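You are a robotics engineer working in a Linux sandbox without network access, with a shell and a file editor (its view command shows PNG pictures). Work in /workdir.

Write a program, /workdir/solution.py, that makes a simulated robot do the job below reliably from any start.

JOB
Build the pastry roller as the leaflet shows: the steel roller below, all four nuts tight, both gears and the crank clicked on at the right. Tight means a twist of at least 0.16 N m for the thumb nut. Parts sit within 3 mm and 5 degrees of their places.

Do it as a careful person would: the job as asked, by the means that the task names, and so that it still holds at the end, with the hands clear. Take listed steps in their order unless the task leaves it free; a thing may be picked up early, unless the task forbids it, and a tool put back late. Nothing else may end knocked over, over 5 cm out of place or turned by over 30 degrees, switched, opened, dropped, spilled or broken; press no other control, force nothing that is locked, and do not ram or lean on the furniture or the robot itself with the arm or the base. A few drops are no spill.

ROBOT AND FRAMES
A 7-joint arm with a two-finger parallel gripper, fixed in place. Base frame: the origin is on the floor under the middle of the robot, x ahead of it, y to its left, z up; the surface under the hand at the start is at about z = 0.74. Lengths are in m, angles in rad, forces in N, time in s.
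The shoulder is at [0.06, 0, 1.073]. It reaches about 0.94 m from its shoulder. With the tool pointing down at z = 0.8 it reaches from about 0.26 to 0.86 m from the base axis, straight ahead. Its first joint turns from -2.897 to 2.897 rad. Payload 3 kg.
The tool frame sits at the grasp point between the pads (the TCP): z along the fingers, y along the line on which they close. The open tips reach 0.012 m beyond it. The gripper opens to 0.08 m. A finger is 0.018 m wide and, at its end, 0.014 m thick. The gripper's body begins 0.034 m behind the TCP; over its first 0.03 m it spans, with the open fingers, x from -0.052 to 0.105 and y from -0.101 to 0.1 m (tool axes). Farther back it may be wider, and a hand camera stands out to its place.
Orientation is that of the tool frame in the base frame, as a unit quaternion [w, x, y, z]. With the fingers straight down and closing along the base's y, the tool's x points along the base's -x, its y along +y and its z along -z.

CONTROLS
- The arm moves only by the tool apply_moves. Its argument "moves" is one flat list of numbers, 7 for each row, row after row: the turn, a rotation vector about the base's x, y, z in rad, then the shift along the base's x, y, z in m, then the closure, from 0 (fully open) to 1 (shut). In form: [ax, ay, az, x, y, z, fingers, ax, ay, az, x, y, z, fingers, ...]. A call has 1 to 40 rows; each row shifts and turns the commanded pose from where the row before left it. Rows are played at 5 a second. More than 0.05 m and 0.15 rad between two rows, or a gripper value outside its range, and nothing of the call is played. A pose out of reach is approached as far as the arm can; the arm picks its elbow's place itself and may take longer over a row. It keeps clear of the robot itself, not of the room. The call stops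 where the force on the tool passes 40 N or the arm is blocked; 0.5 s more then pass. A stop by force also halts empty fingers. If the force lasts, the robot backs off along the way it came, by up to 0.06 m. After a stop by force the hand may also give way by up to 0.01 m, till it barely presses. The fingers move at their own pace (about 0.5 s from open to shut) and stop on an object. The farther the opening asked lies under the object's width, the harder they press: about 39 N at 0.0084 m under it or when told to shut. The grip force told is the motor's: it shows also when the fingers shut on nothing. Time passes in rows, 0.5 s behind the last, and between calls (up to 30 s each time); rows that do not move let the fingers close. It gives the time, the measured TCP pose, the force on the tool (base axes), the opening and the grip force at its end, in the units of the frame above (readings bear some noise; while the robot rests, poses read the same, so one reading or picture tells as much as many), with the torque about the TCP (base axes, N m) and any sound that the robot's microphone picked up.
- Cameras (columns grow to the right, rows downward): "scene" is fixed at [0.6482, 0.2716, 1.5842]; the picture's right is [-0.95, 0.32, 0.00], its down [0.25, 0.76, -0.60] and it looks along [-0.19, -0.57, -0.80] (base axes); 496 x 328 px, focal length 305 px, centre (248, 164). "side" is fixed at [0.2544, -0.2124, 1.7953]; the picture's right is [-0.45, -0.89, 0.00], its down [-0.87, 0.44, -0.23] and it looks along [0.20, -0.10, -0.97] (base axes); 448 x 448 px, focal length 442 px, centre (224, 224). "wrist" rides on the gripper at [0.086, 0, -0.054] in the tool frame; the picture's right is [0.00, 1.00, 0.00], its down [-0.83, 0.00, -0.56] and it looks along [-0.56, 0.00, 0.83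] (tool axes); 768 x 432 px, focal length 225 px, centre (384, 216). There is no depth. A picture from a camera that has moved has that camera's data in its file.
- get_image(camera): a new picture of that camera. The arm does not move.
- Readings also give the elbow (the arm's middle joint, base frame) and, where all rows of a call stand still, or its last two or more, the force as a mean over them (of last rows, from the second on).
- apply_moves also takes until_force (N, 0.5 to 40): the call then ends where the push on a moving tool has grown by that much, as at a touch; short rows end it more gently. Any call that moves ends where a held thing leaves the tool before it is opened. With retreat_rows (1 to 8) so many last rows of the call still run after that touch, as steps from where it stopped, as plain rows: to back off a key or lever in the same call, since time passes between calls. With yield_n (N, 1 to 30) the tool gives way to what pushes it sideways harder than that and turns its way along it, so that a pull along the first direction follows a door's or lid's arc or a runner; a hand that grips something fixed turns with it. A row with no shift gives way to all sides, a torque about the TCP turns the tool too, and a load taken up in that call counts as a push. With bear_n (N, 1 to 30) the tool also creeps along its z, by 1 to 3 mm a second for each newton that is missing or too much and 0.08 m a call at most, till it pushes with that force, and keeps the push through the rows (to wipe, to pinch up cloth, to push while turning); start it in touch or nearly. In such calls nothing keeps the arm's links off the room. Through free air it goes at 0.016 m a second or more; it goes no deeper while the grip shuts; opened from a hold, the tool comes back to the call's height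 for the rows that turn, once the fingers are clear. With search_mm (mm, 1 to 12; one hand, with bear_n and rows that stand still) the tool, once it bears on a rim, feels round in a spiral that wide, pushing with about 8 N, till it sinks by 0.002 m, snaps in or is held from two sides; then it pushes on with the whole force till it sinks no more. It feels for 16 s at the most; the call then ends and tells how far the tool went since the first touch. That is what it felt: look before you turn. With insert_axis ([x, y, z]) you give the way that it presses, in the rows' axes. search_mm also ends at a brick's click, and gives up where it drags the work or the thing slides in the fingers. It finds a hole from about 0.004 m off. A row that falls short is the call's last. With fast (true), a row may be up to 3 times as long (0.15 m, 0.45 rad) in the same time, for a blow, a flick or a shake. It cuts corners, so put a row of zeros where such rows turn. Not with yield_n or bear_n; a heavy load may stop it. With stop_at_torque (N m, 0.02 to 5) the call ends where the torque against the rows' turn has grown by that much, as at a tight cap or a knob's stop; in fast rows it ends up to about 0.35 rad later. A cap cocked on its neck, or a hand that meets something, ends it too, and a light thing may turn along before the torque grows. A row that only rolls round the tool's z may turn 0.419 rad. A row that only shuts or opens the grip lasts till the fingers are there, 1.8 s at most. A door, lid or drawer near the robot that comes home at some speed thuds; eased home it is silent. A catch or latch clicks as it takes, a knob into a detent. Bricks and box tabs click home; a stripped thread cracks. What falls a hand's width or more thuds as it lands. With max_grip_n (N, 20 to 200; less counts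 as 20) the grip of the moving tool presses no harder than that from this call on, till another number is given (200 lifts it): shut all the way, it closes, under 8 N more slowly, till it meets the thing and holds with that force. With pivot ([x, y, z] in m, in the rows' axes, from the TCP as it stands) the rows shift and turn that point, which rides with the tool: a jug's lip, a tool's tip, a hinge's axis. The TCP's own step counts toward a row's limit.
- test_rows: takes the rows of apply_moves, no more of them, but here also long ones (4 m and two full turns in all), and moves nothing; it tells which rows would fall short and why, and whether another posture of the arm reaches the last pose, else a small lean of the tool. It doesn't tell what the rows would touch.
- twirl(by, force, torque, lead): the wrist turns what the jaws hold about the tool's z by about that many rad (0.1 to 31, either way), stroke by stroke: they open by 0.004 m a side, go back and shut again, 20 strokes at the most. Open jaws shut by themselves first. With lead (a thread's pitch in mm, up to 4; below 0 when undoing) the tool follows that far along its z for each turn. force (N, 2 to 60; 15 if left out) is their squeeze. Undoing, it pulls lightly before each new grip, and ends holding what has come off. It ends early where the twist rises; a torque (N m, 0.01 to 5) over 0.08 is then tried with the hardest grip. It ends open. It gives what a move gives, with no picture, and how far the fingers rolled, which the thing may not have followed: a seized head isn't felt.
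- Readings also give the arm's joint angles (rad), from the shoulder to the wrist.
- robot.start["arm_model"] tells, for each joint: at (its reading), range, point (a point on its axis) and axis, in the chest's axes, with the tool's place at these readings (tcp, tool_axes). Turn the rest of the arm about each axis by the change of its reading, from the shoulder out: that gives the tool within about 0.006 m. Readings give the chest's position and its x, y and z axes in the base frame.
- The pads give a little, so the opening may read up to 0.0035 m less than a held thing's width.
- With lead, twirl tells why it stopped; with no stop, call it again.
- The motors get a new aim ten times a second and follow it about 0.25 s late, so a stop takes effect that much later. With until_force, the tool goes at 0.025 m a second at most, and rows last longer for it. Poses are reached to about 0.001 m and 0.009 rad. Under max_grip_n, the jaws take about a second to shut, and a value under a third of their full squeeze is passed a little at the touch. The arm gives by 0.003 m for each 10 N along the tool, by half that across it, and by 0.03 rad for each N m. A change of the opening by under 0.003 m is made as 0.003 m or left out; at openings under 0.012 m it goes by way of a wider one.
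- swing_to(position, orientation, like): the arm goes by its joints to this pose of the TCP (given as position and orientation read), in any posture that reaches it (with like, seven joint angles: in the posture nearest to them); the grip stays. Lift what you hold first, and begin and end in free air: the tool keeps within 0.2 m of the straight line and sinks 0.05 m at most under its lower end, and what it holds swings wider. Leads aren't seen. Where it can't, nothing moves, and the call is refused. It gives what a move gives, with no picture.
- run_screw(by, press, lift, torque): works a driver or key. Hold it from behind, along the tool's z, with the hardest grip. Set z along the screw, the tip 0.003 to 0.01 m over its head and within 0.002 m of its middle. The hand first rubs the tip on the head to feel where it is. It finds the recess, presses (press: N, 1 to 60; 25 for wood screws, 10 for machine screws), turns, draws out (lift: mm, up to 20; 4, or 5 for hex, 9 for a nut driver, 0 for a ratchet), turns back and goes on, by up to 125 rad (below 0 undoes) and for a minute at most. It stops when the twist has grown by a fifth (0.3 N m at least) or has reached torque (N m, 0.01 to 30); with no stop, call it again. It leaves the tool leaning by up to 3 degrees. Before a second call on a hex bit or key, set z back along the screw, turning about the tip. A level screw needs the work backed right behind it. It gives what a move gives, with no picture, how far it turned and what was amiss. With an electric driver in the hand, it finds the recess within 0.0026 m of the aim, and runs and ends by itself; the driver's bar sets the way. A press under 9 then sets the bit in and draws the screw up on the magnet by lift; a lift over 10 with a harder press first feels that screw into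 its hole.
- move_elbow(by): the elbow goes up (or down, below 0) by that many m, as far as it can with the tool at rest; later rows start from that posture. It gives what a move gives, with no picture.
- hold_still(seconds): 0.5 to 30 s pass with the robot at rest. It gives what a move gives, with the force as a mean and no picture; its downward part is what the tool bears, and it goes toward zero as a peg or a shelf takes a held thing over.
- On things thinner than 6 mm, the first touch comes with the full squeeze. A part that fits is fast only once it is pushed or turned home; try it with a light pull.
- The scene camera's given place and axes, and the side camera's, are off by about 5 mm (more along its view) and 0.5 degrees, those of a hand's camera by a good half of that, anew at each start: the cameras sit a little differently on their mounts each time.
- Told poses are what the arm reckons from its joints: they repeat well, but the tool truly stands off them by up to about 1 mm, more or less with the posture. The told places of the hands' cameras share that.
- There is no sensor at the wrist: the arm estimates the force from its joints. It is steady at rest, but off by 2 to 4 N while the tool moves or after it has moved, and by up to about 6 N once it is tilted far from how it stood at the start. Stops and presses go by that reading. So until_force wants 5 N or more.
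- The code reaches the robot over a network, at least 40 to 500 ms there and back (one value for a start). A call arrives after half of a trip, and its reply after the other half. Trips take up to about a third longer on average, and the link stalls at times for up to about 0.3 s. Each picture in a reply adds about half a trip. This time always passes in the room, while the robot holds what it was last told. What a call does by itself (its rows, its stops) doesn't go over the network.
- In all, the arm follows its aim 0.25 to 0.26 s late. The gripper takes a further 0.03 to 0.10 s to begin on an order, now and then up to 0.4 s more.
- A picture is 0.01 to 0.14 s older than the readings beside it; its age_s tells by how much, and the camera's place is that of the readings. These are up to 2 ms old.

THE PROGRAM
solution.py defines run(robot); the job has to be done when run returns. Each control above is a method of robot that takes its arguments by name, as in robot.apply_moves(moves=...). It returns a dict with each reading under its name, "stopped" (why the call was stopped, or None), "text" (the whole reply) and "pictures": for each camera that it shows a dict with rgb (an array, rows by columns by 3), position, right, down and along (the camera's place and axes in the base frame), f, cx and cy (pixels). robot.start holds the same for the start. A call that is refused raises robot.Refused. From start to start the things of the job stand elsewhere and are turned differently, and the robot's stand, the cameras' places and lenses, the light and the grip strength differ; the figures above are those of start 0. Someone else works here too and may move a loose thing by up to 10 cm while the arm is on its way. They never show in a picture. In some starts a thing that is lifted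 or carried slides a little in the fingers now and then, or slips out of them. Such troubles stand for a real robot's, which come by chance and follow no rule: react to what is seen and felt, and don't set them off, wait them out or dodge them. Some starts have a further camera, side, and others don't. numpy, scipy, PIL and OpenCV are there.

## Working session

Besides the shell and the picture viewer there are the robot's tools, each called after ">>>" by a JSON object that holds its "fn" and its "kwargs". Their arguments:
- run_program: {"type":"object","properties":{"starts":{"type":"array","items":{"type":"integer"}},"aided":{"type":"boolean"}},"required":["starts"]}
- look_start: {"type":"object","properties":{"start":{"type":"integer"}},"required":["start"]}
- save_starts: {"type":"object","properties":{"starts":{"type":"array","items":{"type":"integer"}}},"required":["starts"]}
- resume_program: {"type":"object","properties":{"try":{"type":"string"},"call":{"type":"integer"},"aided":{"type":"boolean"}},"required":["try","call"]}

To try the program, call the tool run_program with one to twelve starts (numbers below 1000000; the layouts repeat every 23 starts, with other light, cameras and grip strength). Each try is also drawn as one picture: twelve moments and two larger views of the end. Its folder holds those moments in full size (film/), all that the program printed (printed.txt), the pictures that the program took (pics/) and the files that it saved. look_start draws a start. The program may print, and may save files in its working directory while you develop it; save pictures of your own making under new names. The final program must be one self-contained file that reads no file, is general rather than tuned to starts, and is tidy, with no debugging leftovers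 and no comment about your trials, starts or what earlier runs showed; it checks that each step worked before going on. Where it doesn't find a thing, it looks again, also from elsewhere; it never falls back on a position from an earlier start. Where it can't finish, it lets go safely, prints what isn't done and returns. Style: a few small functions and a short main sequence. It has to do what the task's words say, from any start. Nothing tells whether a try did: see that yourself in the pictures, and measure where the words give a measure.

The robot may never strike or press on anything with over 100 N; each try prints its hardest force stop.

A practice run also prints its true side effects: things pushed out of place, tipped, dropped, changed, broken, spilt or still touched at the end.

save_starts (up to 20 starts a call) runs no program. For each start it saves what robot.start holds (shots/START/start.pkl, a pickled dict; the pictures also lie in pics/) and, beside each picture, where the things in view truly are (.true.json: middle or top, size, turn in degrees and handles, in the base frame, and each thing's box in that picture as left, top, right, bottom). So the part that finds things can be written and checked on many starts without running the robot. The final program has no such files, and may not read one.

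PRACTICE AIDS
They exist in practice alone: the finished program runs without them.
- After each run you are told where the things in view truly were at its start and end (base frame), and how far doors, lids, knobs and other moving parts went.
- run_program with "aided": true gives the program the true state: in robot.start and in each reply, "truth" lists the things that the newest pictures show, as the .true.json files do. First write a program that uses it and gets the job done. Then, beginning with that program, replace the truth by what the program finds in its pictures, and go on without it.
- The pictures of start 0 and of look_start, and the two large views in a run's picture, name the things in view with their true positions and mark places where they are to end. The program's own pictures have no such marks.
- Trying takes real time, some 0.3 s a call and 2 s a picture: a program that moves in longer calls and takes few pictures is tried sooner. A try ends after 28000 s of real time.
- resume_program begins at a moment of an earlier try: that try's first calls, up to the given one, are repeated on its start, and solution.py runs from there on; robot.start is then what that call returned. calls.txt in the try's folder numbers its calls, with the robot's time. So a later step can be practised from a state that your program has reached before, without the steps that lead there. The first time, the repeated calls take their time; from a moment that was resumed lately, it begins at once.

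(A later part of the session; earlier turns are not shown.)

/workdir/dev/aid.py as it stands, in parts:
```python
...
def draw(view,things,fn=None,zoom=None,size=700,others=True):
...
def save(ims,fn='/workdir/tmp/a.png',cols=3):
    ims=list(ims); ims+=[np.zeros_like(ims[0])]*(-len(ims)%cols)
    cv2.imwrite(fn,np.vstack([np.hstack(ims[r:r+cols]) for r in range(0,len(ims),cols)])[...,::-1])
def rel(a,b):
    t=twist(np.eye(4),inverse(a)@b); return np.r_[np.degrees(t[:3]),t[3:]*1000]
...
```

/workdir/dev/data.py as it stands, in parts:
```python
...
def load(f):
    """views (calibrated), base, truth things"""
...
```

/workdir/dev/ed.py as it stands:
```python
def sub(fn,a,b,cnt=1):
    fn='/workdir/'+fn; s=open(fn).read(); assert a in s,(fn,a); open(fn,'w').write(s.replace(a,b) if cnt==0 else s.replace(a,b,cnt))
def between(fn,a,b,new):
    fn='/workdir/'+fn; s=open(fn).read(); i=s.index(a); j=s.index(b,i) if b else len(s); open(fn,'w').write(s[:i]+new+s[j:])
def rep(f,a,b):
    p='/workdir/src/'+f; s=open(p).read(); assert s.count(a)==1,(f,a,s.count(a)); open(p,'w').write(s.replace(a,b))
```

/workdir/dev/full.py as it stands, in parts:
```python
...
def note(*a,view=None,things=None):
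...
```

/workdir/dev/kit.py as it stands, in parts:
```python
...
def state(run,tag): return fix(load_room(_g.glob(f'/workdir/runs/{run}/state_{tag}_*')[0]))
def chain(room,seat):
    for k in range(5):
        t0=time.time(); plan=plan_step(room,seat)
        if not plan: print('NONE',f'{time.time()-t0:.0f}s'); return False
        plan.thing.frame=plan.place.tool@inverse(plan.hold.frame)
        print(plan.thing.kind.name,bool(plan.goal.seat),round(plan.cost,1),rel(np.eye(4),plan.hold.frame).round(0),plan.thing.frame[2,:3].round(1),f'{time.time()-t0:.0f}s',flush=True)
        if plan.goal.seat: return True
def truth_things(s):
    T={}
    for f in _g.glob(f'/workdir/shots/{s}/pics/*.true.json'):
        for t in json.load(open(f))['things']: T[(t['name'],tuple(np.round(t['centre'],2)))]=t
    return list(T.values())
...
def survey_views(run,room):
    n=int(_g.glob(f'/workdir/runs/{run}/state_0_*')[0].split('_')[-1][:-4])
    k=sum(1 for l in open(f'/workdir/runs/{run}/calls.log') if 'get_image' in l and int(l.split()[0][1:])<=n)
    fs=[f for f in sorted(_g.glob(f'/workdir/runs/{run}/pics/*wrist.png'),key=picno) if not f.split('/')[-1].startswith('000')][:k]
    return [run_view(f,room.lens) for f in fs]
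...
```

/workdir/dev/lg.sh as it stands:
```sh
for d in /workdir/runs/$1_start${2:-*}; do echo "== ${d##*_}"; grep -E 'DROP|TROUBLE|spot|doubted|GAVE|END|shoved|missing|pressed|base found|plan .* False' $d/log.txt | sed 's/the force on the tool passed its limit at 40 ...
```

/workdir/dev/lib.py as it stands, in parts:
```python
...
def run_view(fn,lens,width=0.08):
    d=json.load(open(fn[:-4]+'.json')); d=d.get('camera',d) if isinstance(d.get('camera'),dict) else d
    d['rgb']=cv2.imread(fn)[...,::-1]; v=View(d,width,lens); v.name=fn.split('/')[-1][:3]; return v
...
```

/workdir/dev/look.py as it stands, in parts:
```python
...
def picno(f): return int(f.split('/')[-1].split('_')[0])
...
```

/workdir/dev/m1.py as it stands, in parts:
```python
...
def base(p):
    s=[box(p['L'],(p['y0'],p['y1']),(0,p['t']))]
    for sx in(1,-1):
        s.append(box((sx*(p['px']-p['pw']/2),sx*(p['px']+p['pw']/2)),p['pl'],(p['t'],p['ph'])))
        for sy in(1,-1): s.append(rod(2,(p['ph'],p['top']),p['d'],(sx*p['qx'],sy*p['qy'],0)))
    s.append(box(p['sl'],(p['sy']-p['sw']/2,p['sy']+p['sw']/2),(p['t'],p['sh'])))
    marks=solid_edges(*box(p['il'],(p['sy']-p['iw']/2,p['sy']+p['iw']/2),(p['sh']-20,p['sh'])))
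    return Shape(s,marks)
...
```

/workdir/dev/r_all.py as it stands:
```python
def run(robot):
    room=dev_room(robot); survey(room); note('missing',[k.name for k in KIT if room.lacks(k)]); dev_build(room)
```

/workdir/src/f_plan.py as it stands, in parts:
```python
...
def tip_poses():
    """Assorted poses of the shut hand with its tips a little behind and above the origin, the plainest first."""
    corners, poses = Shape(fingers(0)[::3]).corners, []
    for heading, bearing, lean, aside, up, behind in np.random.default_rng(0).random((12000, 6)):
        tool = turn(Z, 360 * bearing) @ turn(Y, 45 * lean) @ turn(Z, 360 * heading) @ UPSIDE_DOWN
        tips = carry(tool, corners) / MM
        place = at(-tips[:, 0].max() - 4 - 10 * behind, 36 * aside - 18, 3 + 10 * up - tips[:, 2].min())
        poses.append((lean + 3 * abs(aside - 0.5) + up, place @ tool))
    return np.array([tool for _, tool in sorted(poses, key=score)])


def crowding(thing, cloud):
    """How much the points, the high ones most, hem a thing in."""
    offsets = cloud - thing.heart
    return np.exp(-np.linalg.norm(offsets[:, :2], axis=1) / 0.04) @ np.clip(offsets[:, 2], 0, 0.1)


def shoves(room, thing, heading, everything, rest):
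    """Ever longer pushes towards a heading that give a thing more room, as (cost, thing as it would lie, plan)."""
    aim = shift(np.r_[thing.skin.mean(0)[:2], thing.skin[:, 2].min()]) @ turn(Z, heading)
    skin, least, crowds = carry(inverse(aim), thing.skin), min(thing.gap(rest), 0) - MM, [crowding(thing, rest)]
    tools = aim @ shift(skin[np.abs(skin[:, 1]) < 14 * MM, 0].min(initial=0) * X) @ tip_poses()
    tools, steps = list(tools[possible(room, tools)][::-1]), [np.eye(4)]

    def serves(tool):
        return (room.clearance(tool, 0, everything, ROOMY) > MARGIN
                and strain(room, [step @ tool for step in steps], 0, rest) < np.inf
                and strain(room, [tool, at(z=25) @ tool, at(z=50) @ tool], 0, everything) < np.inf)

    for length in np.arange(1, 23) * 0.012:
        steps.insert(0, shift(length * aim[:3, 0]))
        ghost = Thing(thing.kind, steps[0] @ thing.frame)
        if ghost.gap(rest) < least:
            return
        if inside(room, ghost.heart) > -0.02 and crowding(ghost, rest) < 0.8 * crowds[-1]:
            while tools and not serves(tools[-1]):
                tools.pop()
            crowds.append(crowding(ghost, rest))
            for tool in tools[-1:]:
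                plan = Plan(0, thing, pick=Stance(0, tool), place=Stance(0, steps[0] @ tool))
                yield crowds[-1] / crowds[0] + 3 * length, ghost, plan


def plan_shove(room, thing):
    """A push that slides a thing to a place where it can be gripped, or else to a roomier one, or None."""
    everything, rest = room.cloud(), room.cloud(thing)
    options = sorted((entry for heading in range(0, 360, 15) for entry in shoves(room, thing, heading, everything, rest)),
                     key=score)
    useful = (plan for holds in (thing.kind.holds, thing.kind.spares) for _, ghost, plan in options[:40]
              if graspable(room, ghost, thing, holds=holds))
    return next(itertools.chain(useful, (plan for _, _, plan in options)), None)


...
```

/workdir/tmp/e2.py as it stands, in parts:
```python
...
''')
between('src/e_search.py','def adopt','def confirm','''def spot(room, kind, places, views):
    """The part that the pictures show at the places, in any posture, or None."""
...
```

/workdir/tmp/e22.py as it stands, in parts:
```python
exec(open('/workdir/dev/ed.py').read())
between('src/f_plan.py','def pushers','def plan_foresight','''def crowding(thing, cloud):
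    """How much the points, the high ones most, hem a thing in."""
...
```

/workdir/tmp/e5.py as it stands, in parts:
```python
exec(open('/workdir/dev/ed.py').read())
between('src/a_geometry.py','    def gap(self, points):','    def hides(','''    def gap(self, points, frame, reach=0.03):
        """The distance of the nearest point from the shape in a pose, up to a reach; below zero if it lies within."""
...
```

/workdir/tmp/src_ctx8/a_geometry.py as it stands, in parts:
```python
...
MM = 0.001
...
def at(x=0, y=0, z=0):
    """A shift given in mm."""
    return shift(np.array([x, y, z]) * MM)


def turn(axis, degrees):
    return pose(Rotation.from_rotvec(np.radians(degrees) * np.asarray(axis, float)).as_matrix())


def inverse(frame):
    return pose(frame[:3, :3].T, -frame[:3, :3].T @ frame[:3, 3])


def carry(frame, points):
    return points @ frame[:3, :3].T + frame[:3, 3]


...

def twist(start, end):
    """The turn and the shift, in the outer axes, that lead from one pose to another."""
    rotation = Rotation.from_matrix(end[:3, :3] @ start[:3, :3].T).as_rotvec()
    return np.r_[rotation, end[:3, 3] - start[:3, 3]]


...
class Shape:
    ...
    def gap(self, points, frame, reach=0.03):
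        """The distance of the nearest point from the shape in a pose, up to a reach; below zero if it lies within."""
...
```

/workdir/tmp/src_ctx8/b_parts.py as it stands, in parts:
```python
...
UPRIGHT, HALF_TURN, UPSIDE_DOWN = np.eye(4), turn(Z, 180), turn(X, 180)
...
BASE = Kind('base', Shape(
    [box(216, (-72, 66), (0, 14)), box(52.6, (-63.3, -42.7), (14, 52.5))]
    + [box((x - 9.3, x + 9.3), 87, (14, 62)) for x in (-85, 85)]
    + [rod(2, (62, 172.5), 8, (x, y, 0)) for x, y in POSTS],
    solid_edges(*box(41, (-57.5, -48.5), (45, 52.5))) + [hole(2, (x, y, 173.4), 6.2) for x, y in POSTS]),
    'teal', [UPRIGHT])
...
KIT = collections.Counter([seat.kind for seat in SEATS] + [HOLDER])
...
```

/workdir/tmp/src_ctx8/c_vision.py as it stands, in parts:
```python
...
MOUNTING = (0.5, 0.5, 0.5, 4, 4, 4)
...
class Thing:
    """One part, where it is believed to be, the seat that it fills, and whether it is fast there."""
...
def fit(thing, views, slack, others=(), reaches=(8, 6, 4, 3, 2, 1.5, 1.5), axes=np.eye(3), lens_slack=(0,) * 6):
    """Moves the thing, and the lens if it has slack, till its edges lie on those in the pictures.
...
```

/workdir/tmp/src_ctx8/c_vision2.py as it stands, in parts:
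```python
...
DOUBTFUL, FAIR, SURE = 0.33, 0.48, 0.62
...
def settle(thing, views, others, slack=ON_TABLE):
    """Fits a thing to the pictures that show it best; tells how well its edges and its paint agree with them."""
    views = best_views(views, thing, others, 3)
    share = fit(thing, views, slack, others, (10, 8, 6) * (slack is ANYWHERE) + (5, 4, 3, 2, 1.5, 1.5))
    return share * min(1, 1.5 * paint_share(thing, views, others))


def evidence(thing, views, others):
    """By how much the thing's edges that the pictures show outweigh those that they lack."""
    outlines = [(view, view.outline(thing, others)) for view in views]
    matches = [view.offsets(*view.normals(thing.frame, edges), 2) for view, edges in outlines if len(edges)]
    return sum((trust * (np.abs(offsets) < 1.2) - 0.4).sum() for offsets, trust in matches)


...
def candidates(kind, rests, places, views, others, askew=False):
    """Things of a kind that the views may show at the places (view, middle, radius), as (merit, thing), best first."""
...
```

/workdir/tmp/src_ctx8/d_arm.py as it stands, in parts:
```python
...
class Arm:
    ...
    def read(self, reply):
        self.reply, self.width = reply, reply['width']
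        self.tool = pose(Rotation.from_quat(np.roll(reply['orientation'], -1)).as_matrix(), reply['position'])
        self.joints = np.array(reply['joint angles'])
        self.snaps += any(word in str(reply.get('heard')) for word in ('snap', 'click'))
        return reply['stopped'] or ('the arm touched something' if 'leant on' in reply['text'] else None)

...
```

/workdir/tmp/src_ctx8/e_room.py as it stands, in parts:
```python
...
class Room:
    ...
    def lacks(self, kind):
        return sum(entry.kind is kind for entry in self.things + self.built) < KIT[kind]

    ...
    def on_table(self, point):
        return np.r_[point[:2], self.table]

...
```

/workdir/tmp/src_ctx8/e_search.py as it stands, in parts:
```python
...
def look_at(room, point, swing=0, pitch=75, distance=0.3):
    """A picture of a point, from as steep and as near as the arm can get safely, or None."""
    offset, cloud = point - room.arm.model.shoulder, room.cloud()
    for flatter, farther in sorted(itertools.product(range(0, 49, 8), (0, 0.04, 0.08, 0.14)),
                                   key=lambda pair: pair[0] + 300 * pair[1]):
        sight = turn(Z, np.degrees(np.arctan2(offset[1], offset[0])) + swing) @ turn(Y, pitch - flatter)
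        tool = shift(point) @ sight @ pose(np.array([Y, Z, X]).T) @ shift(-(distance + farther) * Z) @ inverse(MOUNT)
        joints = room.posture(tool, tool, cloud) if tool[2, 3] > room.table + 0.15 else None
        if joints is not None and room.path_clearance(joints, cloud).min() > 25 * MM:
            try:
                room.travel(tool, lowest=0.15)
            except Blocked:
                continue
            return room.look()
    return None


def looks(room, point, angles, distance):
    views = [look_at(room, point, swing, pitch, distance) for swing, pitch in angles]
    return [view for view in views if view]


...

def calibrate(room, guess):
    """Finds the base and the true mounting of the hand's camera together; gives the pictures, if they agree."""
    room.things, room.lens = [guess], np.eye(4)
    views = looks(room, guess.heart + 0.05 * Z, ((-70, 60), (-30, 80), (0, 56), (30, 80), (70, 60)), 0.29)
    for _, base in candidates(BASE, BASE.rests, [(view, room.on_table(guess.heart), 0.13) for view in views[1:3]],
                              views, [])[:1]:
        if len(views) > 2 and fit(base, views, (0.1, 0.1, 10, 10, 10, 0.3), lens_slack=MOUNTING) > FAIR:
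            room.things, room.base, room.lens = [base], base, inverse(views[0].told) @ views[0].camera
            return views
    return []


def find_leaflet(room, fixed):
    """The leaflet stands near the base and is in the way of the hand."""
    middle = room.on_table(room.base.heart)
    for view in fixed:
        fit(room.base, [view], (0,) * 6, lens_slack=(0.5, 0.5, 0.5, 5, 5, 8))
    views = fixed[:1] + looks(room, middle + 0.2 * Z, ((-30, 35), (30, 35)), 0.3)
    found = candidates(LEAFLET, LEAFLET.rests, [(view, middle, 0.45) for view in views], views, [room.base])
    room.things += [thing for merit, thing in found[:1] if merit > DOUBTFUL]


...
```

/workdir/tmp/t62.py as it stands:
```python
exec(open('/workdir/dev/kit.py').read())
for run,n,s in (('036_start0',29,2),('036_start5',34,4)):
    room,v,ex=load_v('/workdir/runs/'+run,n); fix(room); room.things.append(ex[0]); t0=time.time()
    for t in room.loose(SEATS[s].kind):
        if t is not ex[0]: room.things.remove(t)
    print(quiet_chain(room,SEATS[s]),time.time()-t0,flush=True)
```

```bash
cd /workdir; cat > tmp/e23.py <<'E'
exec(open('/workdir/dev/ed.py').read())
rep('f_plan.py',"min(thing.gap(rest), 0) - MM, [crowding(thing, rest)]","min(thing.gap(rest), 0) - 3 * MM, [crowding(thing, rest)]")
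rep('f_plan.py',"""    options = sorted((entry for heading in range(0, 360, 15) for entry in shoves(room, thing, heading, everything, rest)),
                     key=score)
""","""    headings = [bearing(one.frame[:3, 0]) + angle for one, step in ((room.base, 15), (thing, 90)) for angle in range(0, 360, step)]
    options = sorted((entry for heading in headings for entry in shoves(room, thing, heading, everything, rest)), key=score)
""")
rep('f_plan.py',"""    return next(itertools.chain(useful, (plan for _, _, plan in options)), None)""",
"""    roomiest = (plan for _, _, plan in sorted(options, key=lambda option: crowding(option[1], rest)))
    return next(itertools.chain(useful, roomiest), None)""")
rep('f_plan.py',"for heading, bearing, lean, aside, up, behind in","for heading, side, lean, aside, up, behind in")
rep('f_plan.py',"turn(Z, 360 * bearing)","turn(Z, 360 * side)")
rep('a_geometry.py','def twist(start, end):','''def bearing(vector):
    return np.degrees(np.arctan2(vector[1], vector[0]))


def twist(start, end):''')
rep('e_search.py',"np.degrees(np.arctan2(offset[1], offset[0])) + swing","bearing(offset) + swing")
E
python3 tmp/e23.py; (OMP_NUM_THREADS=1 timeout 3000 python3 tmp/t49.py > tmp/t49.out 2>&1 &) ; OMP_NUM_THREADS=1 timeout 560 python3 tmp/t62.py; cat tmp/t49.out
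```

```text
['drag192', 'stee1'] 10.46602177619934
['drag96', 'doub8', 'doub4', 'doub7'] 180.60345649719238
{'bottom bearing': (480, 576), 'steel roller': (30, 576), 'feed table': (238, 1152), 'double bearing': (480, 576), 'wooden roller': (30, 576), 'bearing cover': (480, 576), 'cross bar': (84, 576), 'thumb nut': (34, 288), 'yellow gear': (60, 864), 'blue gear': (60, 864), 'crank': (280, 2304)}
030_start11_14_2_1.pkl thum6 thum9 thum6 40s
```

```bash
cd /workdir; sh dev/lg.sh 036 3 130 | grep -v '^#[0-9]* spot' | tail -42
```

```text
#337 plan bottom False 5.0 [69. 69. 69. -8. 33. 0.] 
#352 plan bottom False 4.0 [76. 58. 58. -8. 15. 0.] 
#357 T bottom has moved [28]
#370 plan bottom False 4.0 [ 81. -47. -47.  8. 33.  0.] 
#376 T bottom has moved [29]
#389 plan bottom False 3.9 [76. 58. 58. -8. 15. 0.] 
#394 T bottom has moved [30]
#407 plan bottom False 4.0 [ 81. -47. -47.  8. 33.  0.] 
#413 T bottom has moved [31]
#426 plan bottom False 3.9 [76. 58. 58. -8. 15. 0.] 
#439 T bottom slipped out [33]
#491 plan bottom False 5.0 [ 0.  0. -90.  0.  0. -6.] 
#508 plan bottom False 2.4 [-24. -24. -88.  0.  0. -6.] 
#536 T bottom has moved [40]
#593 plan wooden roller False 0.9 [180.  0.  0.  0.  0.  0.] 
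#619 DROP steel roller 0.07 
#620 T steel roller slipped out [52]
#706 T feed table is not on its guide [67]
#771 plan cover False 5.1 [127. 127.  0.  0. 33.  7.] 
#785 T cover slipped out [70]
#787 T arm was stopped: stopped in row 1: the held thing left the tool; the commanded pose is now the measured one [71]
#846 T feed table is not on its guide [80]
#1103 DROP wooden roller 0.52 
#1104 T wooden roller slipped out [101]
#1142 doubted thumb nut 
#1142 doubted thumb nut 
#1195 DROP cover 0.88 
#1196 T cover slipped out [119]
#1236 plan cover False 3.9 [ 85. -35. -35.  8. 15.  0.] 
#1312 DROP cross bar 0.58 
#1313 T cross bar slipped out [137]
#1405 DROP thumb nut 0.94 
#1406 T thumb nut slipped out [154]
#1648 plan thumb nut False 8.8 [ 0. -30.  0.  4.  0. -8.] 
#1769 doubted blue gear 
#1779 DROP yellow gear 0.6 
#1780 T yellow gear slipped out [186]
#1819 plan yellow gear False 10.2 [156.  0. 90. -8.  0.  4.] 
#1843 T yellow gear has moved [190]
#1902 pressed 1.3 False [5.6, 3.5, -0.6] 1 [199]
#2006 T crank does not go on [230]
#2068 END [245]
```

```bash
cd /workdir; grep -E '^#(3[0-9][0-9]|4[0-4][0-9]|53[0-9]) ' runs/036_start3/log.txt | cut -c1-130; python3 dev/look.py 036_start3:28 036_start3:29 036_start3:67 036_start3:80 036_start3:70 036_start3:230
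```

```text
#300 base 0.51 0.51 [-0.1 -0.  0.2 -0.1] [-0.2 -0.1 0.1 -0.1] 
#313 spot bottom bearing 0.67 [ 52. -33. 75.] [-1. -0. -0.] err 2 [18]
#313 plan bottom bearing True 3.1 [ 119. -119.  16.  0.  0.  6.] 
#317 relook 0.83 [ 0.  0. -0.2 -0.3 -1. -0.3] 
#319 grip None 0.0 
#321 sight 0.6 0.88 [-0.1 0.9 0.4 2.6 0.6 -1.8] [19]
#325 sight 0.96 0.96 [ 0.  0. -0. -0.2 -0.  0. ] [20]
#325 base 0.54 0.54 [ 0. -0.1 -0.3 0. ] [ 0. -0. -0.3 0. ] 
#327 sight 0.96 0.95 [ 0.  0.  0. -0.1 0.  0.1] [21]
#329 sight 0.97 0.95 [-0. -0.  0. -0.1 -0.  0. ] [22]
#331 sight 0.9 0.89 [ 0. -0.1 0.  0.2 -0.  0.1] [23]
#331 went 111.6 63.8 [-1.6, 1.1, 1.2] 0 
#334 sight 0.88 0.87 [ 0. -0.3 -0.  0.1 0. -0.2] [24]
#334 went 62.8 63.8 [-1.6, -0.2, -1.1] 0 
#337 inspect 0.96 [ 0.4 -0.6 0.4 -0.1 -1.9 0.1] [25]
#337 TRUE [ 1.2 -1.4 0.7] 
#337 SEAT 1 bottom bearing cpu 11 wall 85 
#337 plan bottom bearing False 5.0 [69. 69. 69. -8. 33. 0.] 
#341 relook 0.83 [ 0.  0.  0.  0.2 -2.7 0.3] 
#343 grip stopped in row 5: the force on the tool changed by as much as was asked; the commanded pose now lies on the row's line, 
#345 sight 0.19 0.72 [-0. -0.  0.1 -0. -0.1 -0.1] [26]
#349 sight 0.23 0.65 [-0. -0.  0.  0. -0.1 0. ] [27]
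#352 plan bottom bearing False 4.0 [76. 58. 58. -8. 15. 0.] 
#356 relook 0.53 [-1.  0.  0. -0.1 -9.6 -0.6] 
#357 TROUBLE the bottom bearing has moved [28]
#370 base 0.46 0.46 [ 0.4 0.4 -1.  1. ] [ 0.7 0.3 -1.4 1.3] 
#370 plan bottom bearing False 4.0 [ 81. -47. -47.  8. 33.  0.] 
#375 relook 0.81 [ 0.5 -0.  0. -0. 10.  0.5] 
#376 TROUBLE the bottom bearing has moved [29]
#389 base 0.48 0.49 [ 0.2 -0.1 -0.2 0.5] [ 0.3 -0.2 -0.1 0.6] 
#389 plan bottom bearing False 3.9 [76. 58. 58. -8. 15. 0.] 
#393 relook 0.51 [ -0.5 -0.  0.  -0.1 -10.9 -0.4] 
#394 TROUBLE the bottom bearing has moved [30]
#407 base 0.48 0.48 [0.1 0.1 0.1 0.4] [ 0.1 -0.  0.2 0.3] 
#407 plan bottom bearing False 4.0 [ 81. -47. -47.  8. 33.  0.] 
#412 relook 0.82 [ 0.6 0.  0. -0. 10.8 0.4] 
#413 TROUBLE the bottom bearing has moved [31]
#426 base 0.48 0.49 [-0.1 0.  0.1 -0.1] [-0.1 -0.1 0.1 -0.1] 
#426 plan bottom bearing False 3.9 [76. 58. 58. -8. 15. 0.] 
#430 relook 0.48 [-0.6 -0. -0. -0.1 -0.5 -0.4] 
#432 grip None -0.2 
#434 sight 0.23 0.86 [0. 0.1 0.1 0.3 0.1 0.2] [32]
#439 TROUBLE the bottom bearing slipped out [33]
#535 relook 0.67 [-0.  1. -0.1 1.1 0.1 7.3] 
#536 TROUBLE the bottom bearing has moved [40]
```

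View /workdir/tmp/a.png

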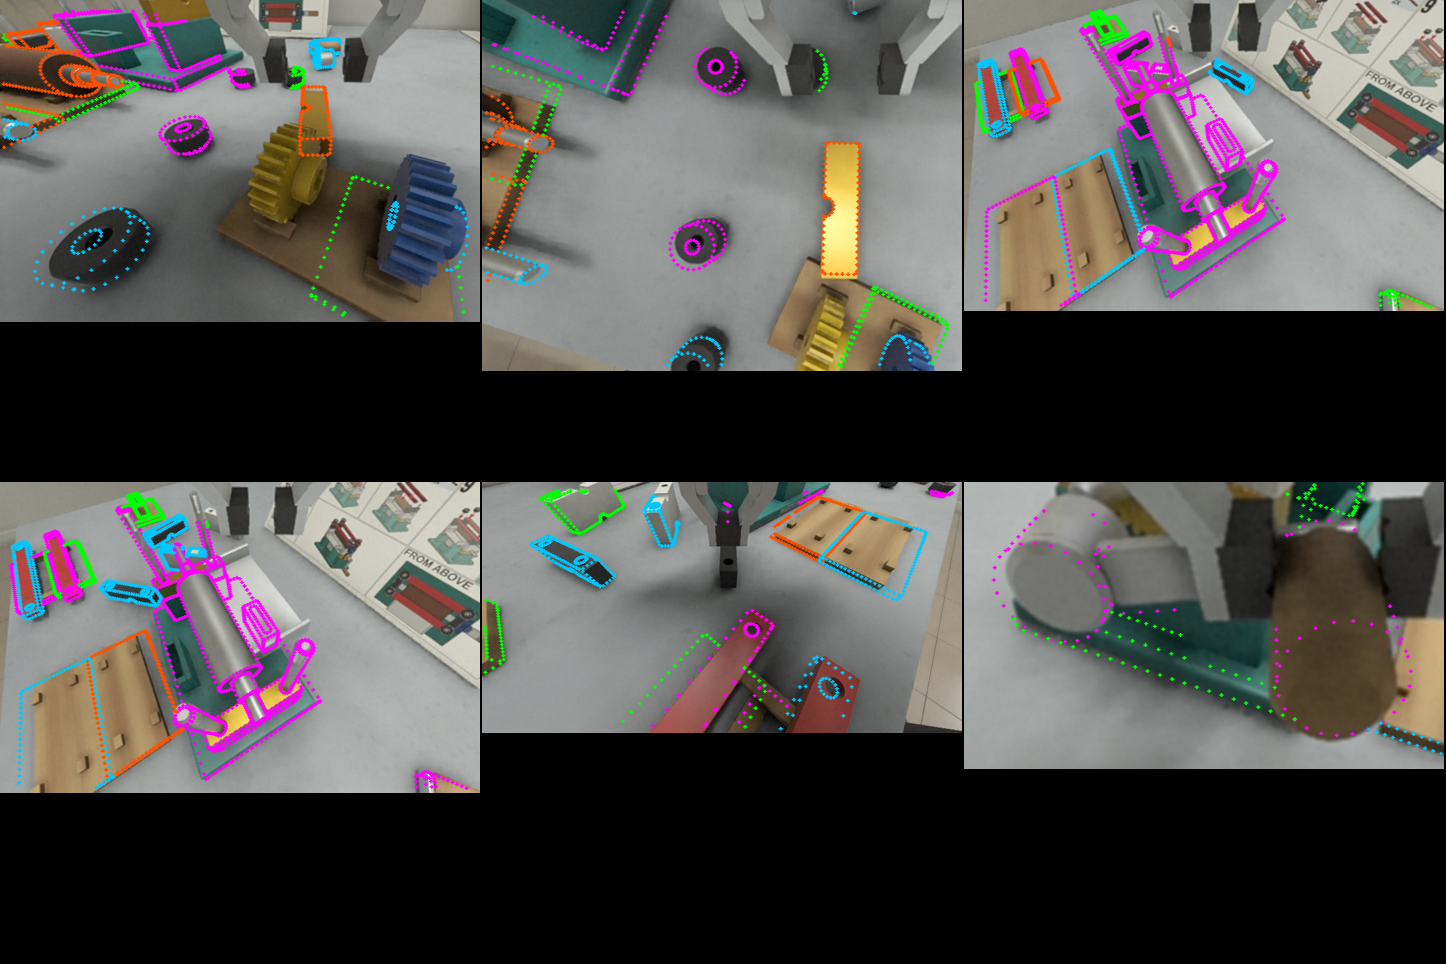

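```bash
cd /workdir; grep -E 'missing|base found|SEAT|TRUE' runs/036_start3/log.txt | cut -c1-130 | head -24; grep -E 'missing|base found' runs/03[0-6]_*/log.txt | grep -v 'missing \[\]' | cut -c1-170; grep ' base ' runs/036_start3/log.txt | cut -d' ' -f1,3,4 | tr '\n' ';'
```

```text
#276 missing ['yellow gear'] 
#276 SEAT 0 bottom bearing cpu 0 wall 0 
#337 TRUE [ 1.2 -1.4 0.7] 
#337 SEAT 1 bottom bearing cpu 11 wall 85 
#593 TRUE [ 1.7 -0.5 -1.3] 
#593 SEAT 2 steel roller cpu 140 wall 637 
#669 TRUE [18. -0.1 -1.2] 
#669 SEAT 3 feed table cpu 150 wall 709 
#971 TRUE [ 2.3 0. -0.5] 
#971 SEAT 4 double bearing cpu 317 wall 1184 
#1070 TRUE [ 1.4 0.8 -0.7] 
#1070 SEAT 5 double bearing cpu 352 wall 1286 
#1093 TRUE [ 1.6 0.1 -1. ] 
#1093 SEAT 6 wooden roller cpu 354 wall 1316 
#1164 TRUE [ 6.8 -1.1 0.2] 
#1164 SEAT 7 bearing cover cpu 372 wall 1384 
#1186 TRUE [ 1. -0. -0.6] 
#1186 SEAT 8 bearing cover cpu 373 wall 1405 
#1281 TRUE [-0.6 -1.2 -1.2] 
#1281 SEAT 9 cross bar cpu 414 wall 1531 
#1303 TRUE [-1.7 -0.1 -2.3] 
#1303 SEAT 10 cross bar cpu 415 wall 1549 
#1374 TRUE [-0.3 0. -1.2] 
#1374 SEAT 11 thumb nut cpu 423 wall 1599 
runs/030_start1/log.txt:#91 missing ['holder'] 
runs/030_start15/log.txt:#104 missing ['holder'] 
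runs/033_start16/log.txt:#220 base found 0.86 [-0. -0.1 15.1 14.2 28.9 -0.5] 
runs/033_start2/log.txt:#112 missing ['feed table', 'double bearing', 'bearing cover'] 
runs/033_start21/log.txt:#208 missing ['bearing cover'] 
runs/036_start3/log.txt:#276 missing ['yellow gear'] 
#300 0.51 0.51;#325 0.54 0.54;#370 0.46 0.46;#389 0.48 0.49;#407 0.48 0.48;#426 0.48 0.49;#452 0.48 0.5;#551 0.49 0.5;#567 0.47 0.54;#593 0.47 0.45;#632 0.48 0.49;#660 0.21 0.34;#684 0.57 0.63;#705 0.52 0.51;#719 0.43 0.43;#799 0.48 0.49;#824 0.54 0.56;#845 0.51 0.51;#859 0.42 0.42;#962 0.63 0.63;#1061 0.65 0.66;#1084 0.62 0.63;#1117 0.53 0.53;#1155 0.2 0.36;#1177 0.68 0.67;#1210 0.54 0.53;#1272 0.48 0.54;#1294 0.63 0.62;#1326 0.52 0.51;#1365 0.62 0.64;#1386 0.67 0.67;#1419 0.57 0.59;#1535 0.71 0.71;#1560 0.51 0.54;#1683 0.17 0.38;#1793 0.53 0.54;#1858 0.55 0.55;#1872 0.48 0.59;#1896 0.57 0.57;#1917 0.55 0.56;#1931 0.38 0.35;#1956 0.43 0.49;#1974 0.47 0.5;#1991 0.41 0.55;#2018 0.28 0.53;#2039 0.55 0.6;#2057 0.43 0.51;
```

```bash
cd /workdir; cat > tmp/t65.py <<'E'
exec(open('/workdir/dev/kit.py').read())
for tag in (0,3,4,17):
    room=state('036_start3',tag); print(tag,round(bearing(room.base.frame[:3,0]),1),room.base.frame[:3,3].round(4),rel(np.eye(4),room.lens).round(2))
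print([ (t['centre'],t.get('turn')) for t in truth_things(3) if 'base' in t['name']])
room=state('036_start3',0); V=survey_views('036_start3',room)
save([draw(v,[room.base],zoom=[0],size=480) for v in V[:5]]+[cv2.resize(cv2.imread(sorted(_g.glob('/workdir/runs/036_start3/film/*'))[-1])[...,::-1],(480,360))],cols=3)
E
python3 tmp/t65.py; ls runs/036_start3/film; cat tmp/t49.out
```

```text
0 41.0 [ 0.46 -0.45  0.74] [ 0.48  0.19 -0.26 -0.39 -3.09 -4.78]
3 41.4 [ 0.47 -0.45  0.74] [ 0.48  0.19 -0.26 -0.39 -3.09 -4.78]
4 41.1 [ 0.46 -0.46  0.74] [ 0.48  0.19 -0.26 -0.39 -3.09 -4.78]
17 41.3 [ 0.47 -0.45  0.74] [ 0.48  0.19 -0.26 -0.39 -3.09 -4.78]
[([0.464, -0.452, 0.826], None)]
00_0s.png
01_46s.png
02_168s.png
03_270s.png
04_519s.png
05_803s.png
06_1228s.png
07_1543s.png
08_1898s.png
09_2344s.png
10_3225s.png
11_3600s.png
{'bottom bearing': (480, 576), 'steel roller': (30, 576), 'feed table': (238, 1152), 'double bearing': (480, 576), 'wooden roller': (30, 576), 'bearing cover': (480, 576), 'cross bar': (84, 576), 'thumb nut': (34, 288), 'yellow gear': (60, 864), 'blue gear': (60, 864), 'crank': (280, 2304)}
030_start11_14_2_1.pkl thum6 thum9 thum6 40s
030_start11_14_3_1.pkl drag24 NONE 183sTraceback (most recent call last):
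  File "/workdir/tmp/t65.py", line 6, in <module>
    save([draw(v,[room.base],zoom=[0],size=480) for v in V[:5]]+[cv2.resize(cv2.imread(sorted(_g.glob('/workdir/runs/036_start3/film/*'))[-1])[...,::-1],(480,360))],cols=3)
    ~~~~^^^^^^^^^^^^^^^^^^^^^^^^^^^^^^^^^^^^^^^^^^^^^^^^^^^^^^^^^^^^^^^^^^^^^^^^^^^^^^^^^^^^^^^^^^^^^^^^^^^^^^^^^^^^^^^^^^^^^^^^^^^^^^^^^^^^^^^^^^^^^^^^^^^^^^^^^^^^^^^^^^^^
  File "<string>", line 27, in save
    return _nx.concatenate(arrs, 1, dtype=dtype, casting=casting)
           ~~~~~~~~~~~~~~~^^^^^^^^^^^^^^^^^^^^^^^^^^^^^^^^^^^^^^^
ValueError: all the input array dimensions except for the concatenation axis must match exactly, but along dimension 0, the array at index 0 has size 482 and the array at index 2 has size 360
```

View /workdir/tmp/a.png

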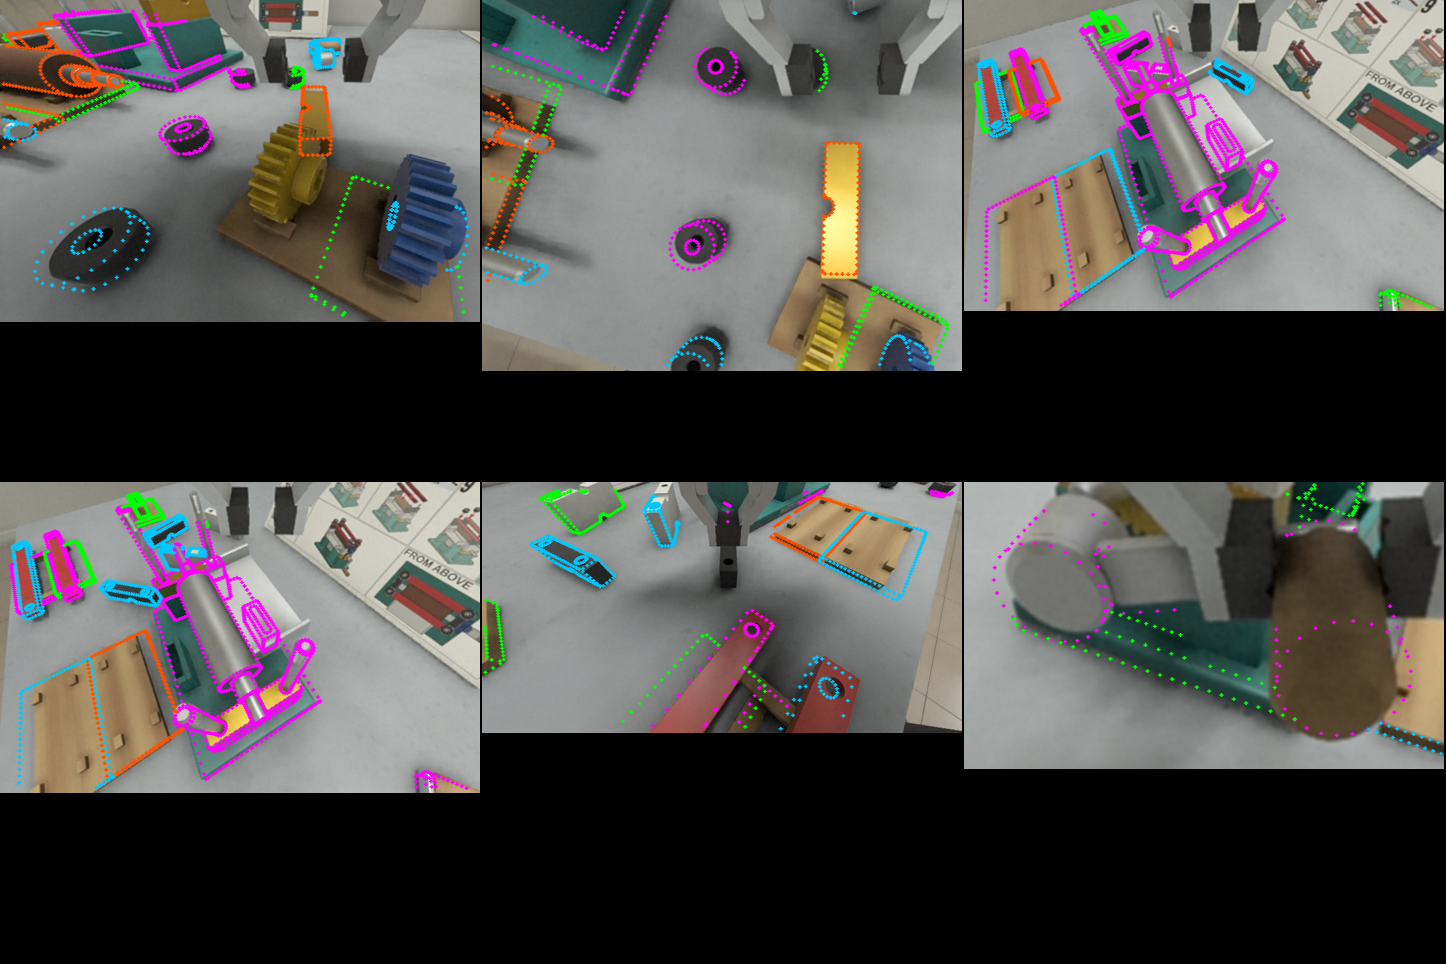

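```bash
cd /workdir; sed -n 1,40p dev/aid.py | cut -c1-200 | grep -n -A8 'def save'; python3 - <<'E'
import json,glob
f=glob.glob('/workdir/shots/3/pics/*.true.json')[0]; print(json.load(open(f))['things'][0])
E
cat > tmp/t66.py <<'E'
exec(open('/workdir/dev/kit.py').read())
for d in sorted(_g.glob('/workdir/runs/03[036]_start*')):
    run=d.split('/')[-1]; s=int(run.split('start')[1])%23
    if not _g.glob(d+'/state_0_*'): continue
    room=state(run,0); T=[t for t in truth_things(s) if 'base' in t['name']][0]
    fs=[f for f in sorted(_g.glob(d+'/pics/*wrist.png'),key=picno) if picno(f)][:5]
    out=[]
    for flip in (0,180):
        V=[run_view(f,np.eye(4)) for f in fs]; b=Thing(BASE,room.base.frame@turn(Z,flip))
        m=settle(b,V,[]); m2=fit(b,V,(0.1,0.1,10,10,10,0.3),lens_slack=MOUNTING); out.append(f'{m:.2f} {m2:.2f} ev {evidence(b,V,[]):.0f}')
    print(run,round(bearing(room.base.frame[:3,0])),{k:v for k,v in T.items() if k in('turn_deg','yaw_deg','turned','yaw')},out,flush=True)
E
OMP_NUM_THREADS=1 python3 tmp/t66.py
```

```text
25:def save(ims,fn='/workdir/tmp/a.png',cols=3):
26-    ims=list(ims); ims+=[np.zeros_like(ims[0])]*(-len(ims)%cols)
27-    cv2.imwrite(fn,np.vstack([np.hstack(ims[r:r+cols]) for r in range(0,len(ims),cols)])[...,::-1])
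28-def rel(a,b):
29-    t=twist(np.eye(4),inverse(a)@b); return np.r_[np.degrees(t[:3]),t[3:]*1000]
30-ALLK={k.name:k for k in [*KIT,BASE,LEAFLET]}; ALLK.update(rack=RACK,cradle=CRADLE,trestle=TRESTLE)
31-def pack(room):
32-    nm={v:k for k,v in ALLK.items()}; st={k:v for k,v in room.robot.start.items() if k not in('pictures','truth')}
33-    idx=lambda seat:[i for i,s in enumerate(SEATS) if s is seat]
{'name': 'roller base', 'centre': [0.464, -0.452, 0.826], 'size': [0.216, 0.138, 0.173], 'yaw': -139.0, 'tilt': 0, 'foot_top_z': [0.74, 0.913], 'box': [0, 89, 300, 328]}
030_start1 -44 {'yaw': -44.0} ['0.46 0.78 ev 1736', '0.33 0.65 ev 1115']
030_start11 -87 {'yaw': -87.0} ['0.60 0.85 ev 1963', '0.48 0.71 ev 1404']
030_start12 134 {'yaw': 134.0} ['0.87 0.90 ev 2023', '0.73 0.75 ev 1486']
030_start13 -45 {'yaw': -45.0} ['0.65 0.90 ev 1944', '0.51 0.73 ev 1341']
030_start14 -45 {'yaw': -45.0} ['0.75 0.87 ev 1934', '0.59 0.70 ev 1307']
030_start15 -1 {'yaw': -1.0} ['0.51 0.73 ev 1614', '0.40 0.57 ev 975']
030_start2 -90 {'yaw': -90.0} ['0.87 0.85 ev 1939', '0.70 0.68 ev 1326']
030_start4 -136 {'yaw': -136.0} ['0.50 0.85 ev 1902', '0.37 0.70 ev 1292']
030_start9 129 {'yaw': 129.0} ['0.56 0.88 ev 1940', '0.45 0.71 ev 1346']
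033_start16 -49 {'yaw': -49.0} ['0.74 0.88 ev 1947', '0.61 0.72 ev 1296']
033_start17 -81 {'yaw': -81.0} ['0.69 0.90 ev 2005', '0.56 0.75 ev 1419']
033_start18 136 {'yaw': 136.0} ['0.64 0.79 ev 1781', '0.48 0.63 ev 1168']
033_start19 -50 {'yaw': -50.0} ['0.64 0.81 ev 1723', '0.58 0.65 ev 1133']
033_start2 -90 {'yaw': -90.0} ['0.85 0.86 ev 1899', '0.68 0.69 ev 1292']
033_start20 -40 {'yaw': -40.0} ['0.81 0.86 ev 1984', '0.65 0.72 ev 1369']
033_start21 -57 {'yaw': -57.0} ['0.69 0.76 ev 1680', '0.54 0.61 ev 1049']
033_start22 0 {'yaw': 0.0} ['0.68 0.91 ev 2011', '0.56 0.75 ev 1454']
036_start0 -135 {'yaw': -135.0} ['0.61 0.81 ev 1799', '0.50 0.67 ev 1211']
036_start1 -44 {'yaw': -44.0} ['0.44 0.77 ev 1693', '0.33 0.64 ev 1079']
036_start3 41 {'yaw': -139.0} ['0.28 0.67 ev 1222', '0.31 0.85 ev 1912']
036_start4 -136 {'yaw': -136.0} ['0.51 0.84 ev 1920', '0.35 0.69 ev 1284']
036_start5 -92 {'yaw': -92.0} ['0.54 0.88 ev 2027', '0.48 0.71 ev 1394']
036_start6 -74 {'yaw': -74.0} ['0.55 0.78 ev 1667', '0.42 0.62 ev 1095']
036_start7 -24 {'yaw': -24.0} ['0.45 0.76 ev 1678', '0.39 0.62 ev 1115']
036_start8 -1 {'yaw': -1.0} ['0.72 0.86 ev 1901', '0.54 0.70 ev 1337']
```

```bash
cd /workdir; cat > tmp/e24.py <<'E'
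exec(open('/workdir/dev/ed.py').read())
between('src/e_search.py','def calibrate','def find_leaflet','''def fit_lens(base, views):
    """Fits the base and the mounting of the hand's camera together; gives the merit, the base and the lens."""
    for view in views:
        view.camera = view.told
    merit = fit(base, views, (0.1, 0.1, 10, 10, 10, 0.3), (), (12, 10, 8, 6, 4, 3, 2, 1.5, 1.5), lens_slack=MOUNTING)
    return merit, base, inverse(views[0].told) @ views[0].camera


def calibrate(room, guess):
    """Finds the base, trying it both ways round, and the true lens; gives the pictures, if they agree."""
    room.things, room.lens = [guess], np.eye(4)
    views = looks(room, guess.heart + 0.05 * Z, ((-70, 60), (-30, 80), (0, 56), (30, 80), (70, 60)), 0.29)
    if len(views) < 3:
        return []
    found = candidates(BASE, BASE.rests, [(view, room.on_table(guess.heart), 0.13) for view in views[1:3]], views, [])
    frames = [base.frame @ way for _, base in [(0, guess), *found[:3]] for way in (UPRIGHT, HALF_TURN)]
    merit, base, lens = max((fit_lens(Thing(BASE, frame), views) for frame in frames), key=score)
    if merit < FAIR:
        return []
    room.things, room.base, room.lens = [base], base, lens
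    for view in views:
        view.camera = view.told @ lens
    return views


''')
sub('dev/r_all.py',"note('missing',[k.name for k in KIT if room.lacks(k)])","note('missing',[k.name for k in KIT if room.lacks(k)],'yaw err',[round((t['yaw']-bearing(room.base.frame[:3,0])+180)%360-180) for t in robot.start.get('truth') or [] if 'base' in t['name']][:1],rel(np.eye(4),room.lens).round(1))")
E
python3 tmp/e24.py; cat > tmp/t67.py <<'E'
exec(open('/workdir/dev/kit.py').read())
for d in sorted(_g.glob('/workdir/runs/03[036]_start*')):
    run=d.split('/')[-1]; s=int(run.split('start')[1])%23
    if not _g.glob(d+'/state_0_*'): continue
    room=state(run,0); T=[t for t in truth_things(s) if 'base' in t['name']][0]; old=room.lens
    fs=[f for f in sorted(_g.glob(d+'/pics/*wrist.png'),key=picno) if picno(f)][:5]
    V=[run_view(f,np.eye(4)) for f in fs]; looks=lambda *a:V; t0=time.time()
    g=Thing(BASE,at(25,-20)@room.base.frame@turn(Z,170))
    ok=calibrate(room,g); c=carry(room.base.frame,np.array([0,-0.003,0]))
    print(run,bool(ok),round((bearing(room.base.frame[:3,0])-T['yaw']+180)%360-180,1),((c-T['centre'])[:2]*1000).round(1),rel(old,room.lens).round(1),rel(np.eye(4),room.lens).round(1),f'{time.time()-t0:.0f}s',flush=True)
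E
OMP_NUM_THREADS=1 python3 tmp/t67.py; cat tmp/t49.out
```

```text
030_start1 True 0.2 [-0.3  1. ] [ 0.  0.  0. -0.  0. -0.] [ 0.1  0.2  0.3 -0.8 -3.4  3.1] 2s
030_start11 True -0.5 [0.5 0.5] [ 0.  -0.  -0.   0.   0.3 -0.7] [-0.1  0.1  0.3 -0.8  0.4 -7.4] 2s
030_start12 True -0.2 [ 0.1 -1. ] [-0.   0.   0.  -0.1  0.2 -0.8] [ 0.2  0.1 -0.1  0.4  1.9 -2.2] 2s
030_start13 True 0.1 [0.3 0.2] [-0.  -0.  -0.   0.1  0.  -0. ] [ 0.2  0.3 -0.3 -2.  -0.5 -2.9] 2s
030_start14 True -0.2 [ 0.5 -0.3] [ 0.  0.  0. -0.  0. -0.] [-0.  -0.1  0.  -0.4  0.7  1.5] 2s
030_start15 True 0.1 [0.2 0.8] [ 0.  -0.   0.   0.1  0.   0. ] [-0.  -0.3 -0.2 -0.1 -0.7 -5.4] 2s
030_start2 True -0.1 [ 0.9 -1.5] [-0.  -0.   0.   0.1 -0.  -0.1] [ 0.   0.1 -0.3  0.2  0.4 -2.4] 2s
030_start4 True -0.1 [-0.6 -1. ] [ 0. -0. -0.  0.  0.  0.] [ 0.1  0.1  0.3  1.3 -1.5 -5.6] 2s
030_start9 True 0.2 [ 0.1 -0.6] [ 0.   0.   0.  -0.2  0.   0. ] [ 0.  -0.1  0.3 -2.8  1.9  1.8] 2s
033_start16 True -0.4 [-0.  -0.6] [-0.   0.  -0.  -0.  -0.  -0.1] [ 0.3 -0.  -0.1 -1.7  1.3  1. ] 2s
033_start17 True -0.4 [-1.1 -0.5] [-0.  -0.   0.   0.1 -0.  -0. ] [-0.1 -0.2 -0.   1.7 -1.7 -2.2] 2s
033_start18 True 0.4 [-0.5 -0.5] [-0.   0.   0.  -0.2 -0.1  0.2] [-0.1  0.1  0.2  0.  -2.1  0.7] 2s
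033_start19 True -0.1 [-0.8 -0.5] [-0.  -0.   0.   0.  -0.1  0. ] [ 0.2  0.   0.1 -1.6  1.1 -1.4] 2s
033_start2 True -0.1 [ 1.  -1.3] [-0.  -0.   0.   0.  -0.  -0.1] [ 0.   0.1 -0.2  0.3  0.5 -2.4] 2s
033_start20 True 0.3 [ 0.4 -0.7] [-0.1 -0.1 -0.   0.2 -0.7  1.1] [-0.2 -0.4 -0.1  2.  -1.4  4.1] 2s
033_start21 True 0.3 [0.9 0.2] [-0. -0.  0.  0.  0. -0.] [ 0.1  0.1  0.2 -1.1  1.2  1.4] 2s
033_start22 True -0.1 [ 0.4 -0.2] [-0.   0.  -0.  -0.   0.  -0.1] [ 0.1  0.  -0.2 -1.5  0.1 -2.5] 2s
036_start0 True 0.2 [-1.   0.5] [ 0.   0.  -0.  -0.   0.  -0.1] [-0.3 -0.   0.1 -1.7 -1.9  1.1] 2s
036_start1 True 0.3 [-0.4  1.1] [ 0.   0.  -0.  -0.   0.1  0.1] [ 0.2  0.2  0.1 -0.8 -3.3  3.1] 2s
036_start3 True -0.3 [-0.9  0.1] [-0.5  0.1  0.4  0.7 -3.  -0.7] [-0.1  0.2  0.1  0.3 -6.1 -5.5] 2s
036_start4 True 0.1 [-0.6 -1.1] [ 0.1 -0.  -0.   0.   0.2  0.3] [ 0.2  0.2  0.2  1.  -1.4 -5.1] 2s
036_start5 True 0.3 [0.3 0.2] [ 0.1  0.  -0.  -0.1  0.3 -0.1] [-0.1  0.  -0.1 -2.2  0.1 -3.9] 2s
036_start6 True -0.2 [ 0.4 -0.1] [ 0.  -0.   0.   0.   0.1 -0.2] [-0.1 -0.1 -0.2 -1.1 -0.9 -2.1] 2s
036_start7 True -0.2 [0.6 0.6] [ 0.  -0.  -0.   0.1  0.1 -0.1] [-0.1 -0.3 -0.1 -0.4  1.2 -2. ] 2s
036_start8 True -0.2 [0.2 0. ] [-0.   0.  -0.  -0.1  0.1 -0.3] [-0.2 -0.1 -0.3  1.7  0.6 -0.4] 2s
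{'bottom bearing': (480, 576), 'steel roller': (30, 576), 'feed table': (238, 1152), 'double bearing': (480, 576), 'wooden roller': (30, 576), 'bearing cover': (480, 576), 'cross bar': (84, 576), 'thumb nut': (34, 288), 'yellow gear': (60, 864), 'blue gear': (60, 864), 'crank': (280, 2304)}
030_start11_14_2_1.pkl thum6 thum9 thum6 40s
030_start11_14_3_1.pkl drag24 NONE 183s
030_start11_17_2_1.pkl cran7 tips cran3 34s
030_start11_2_1_1.pkl stee11 stee2 6s
```

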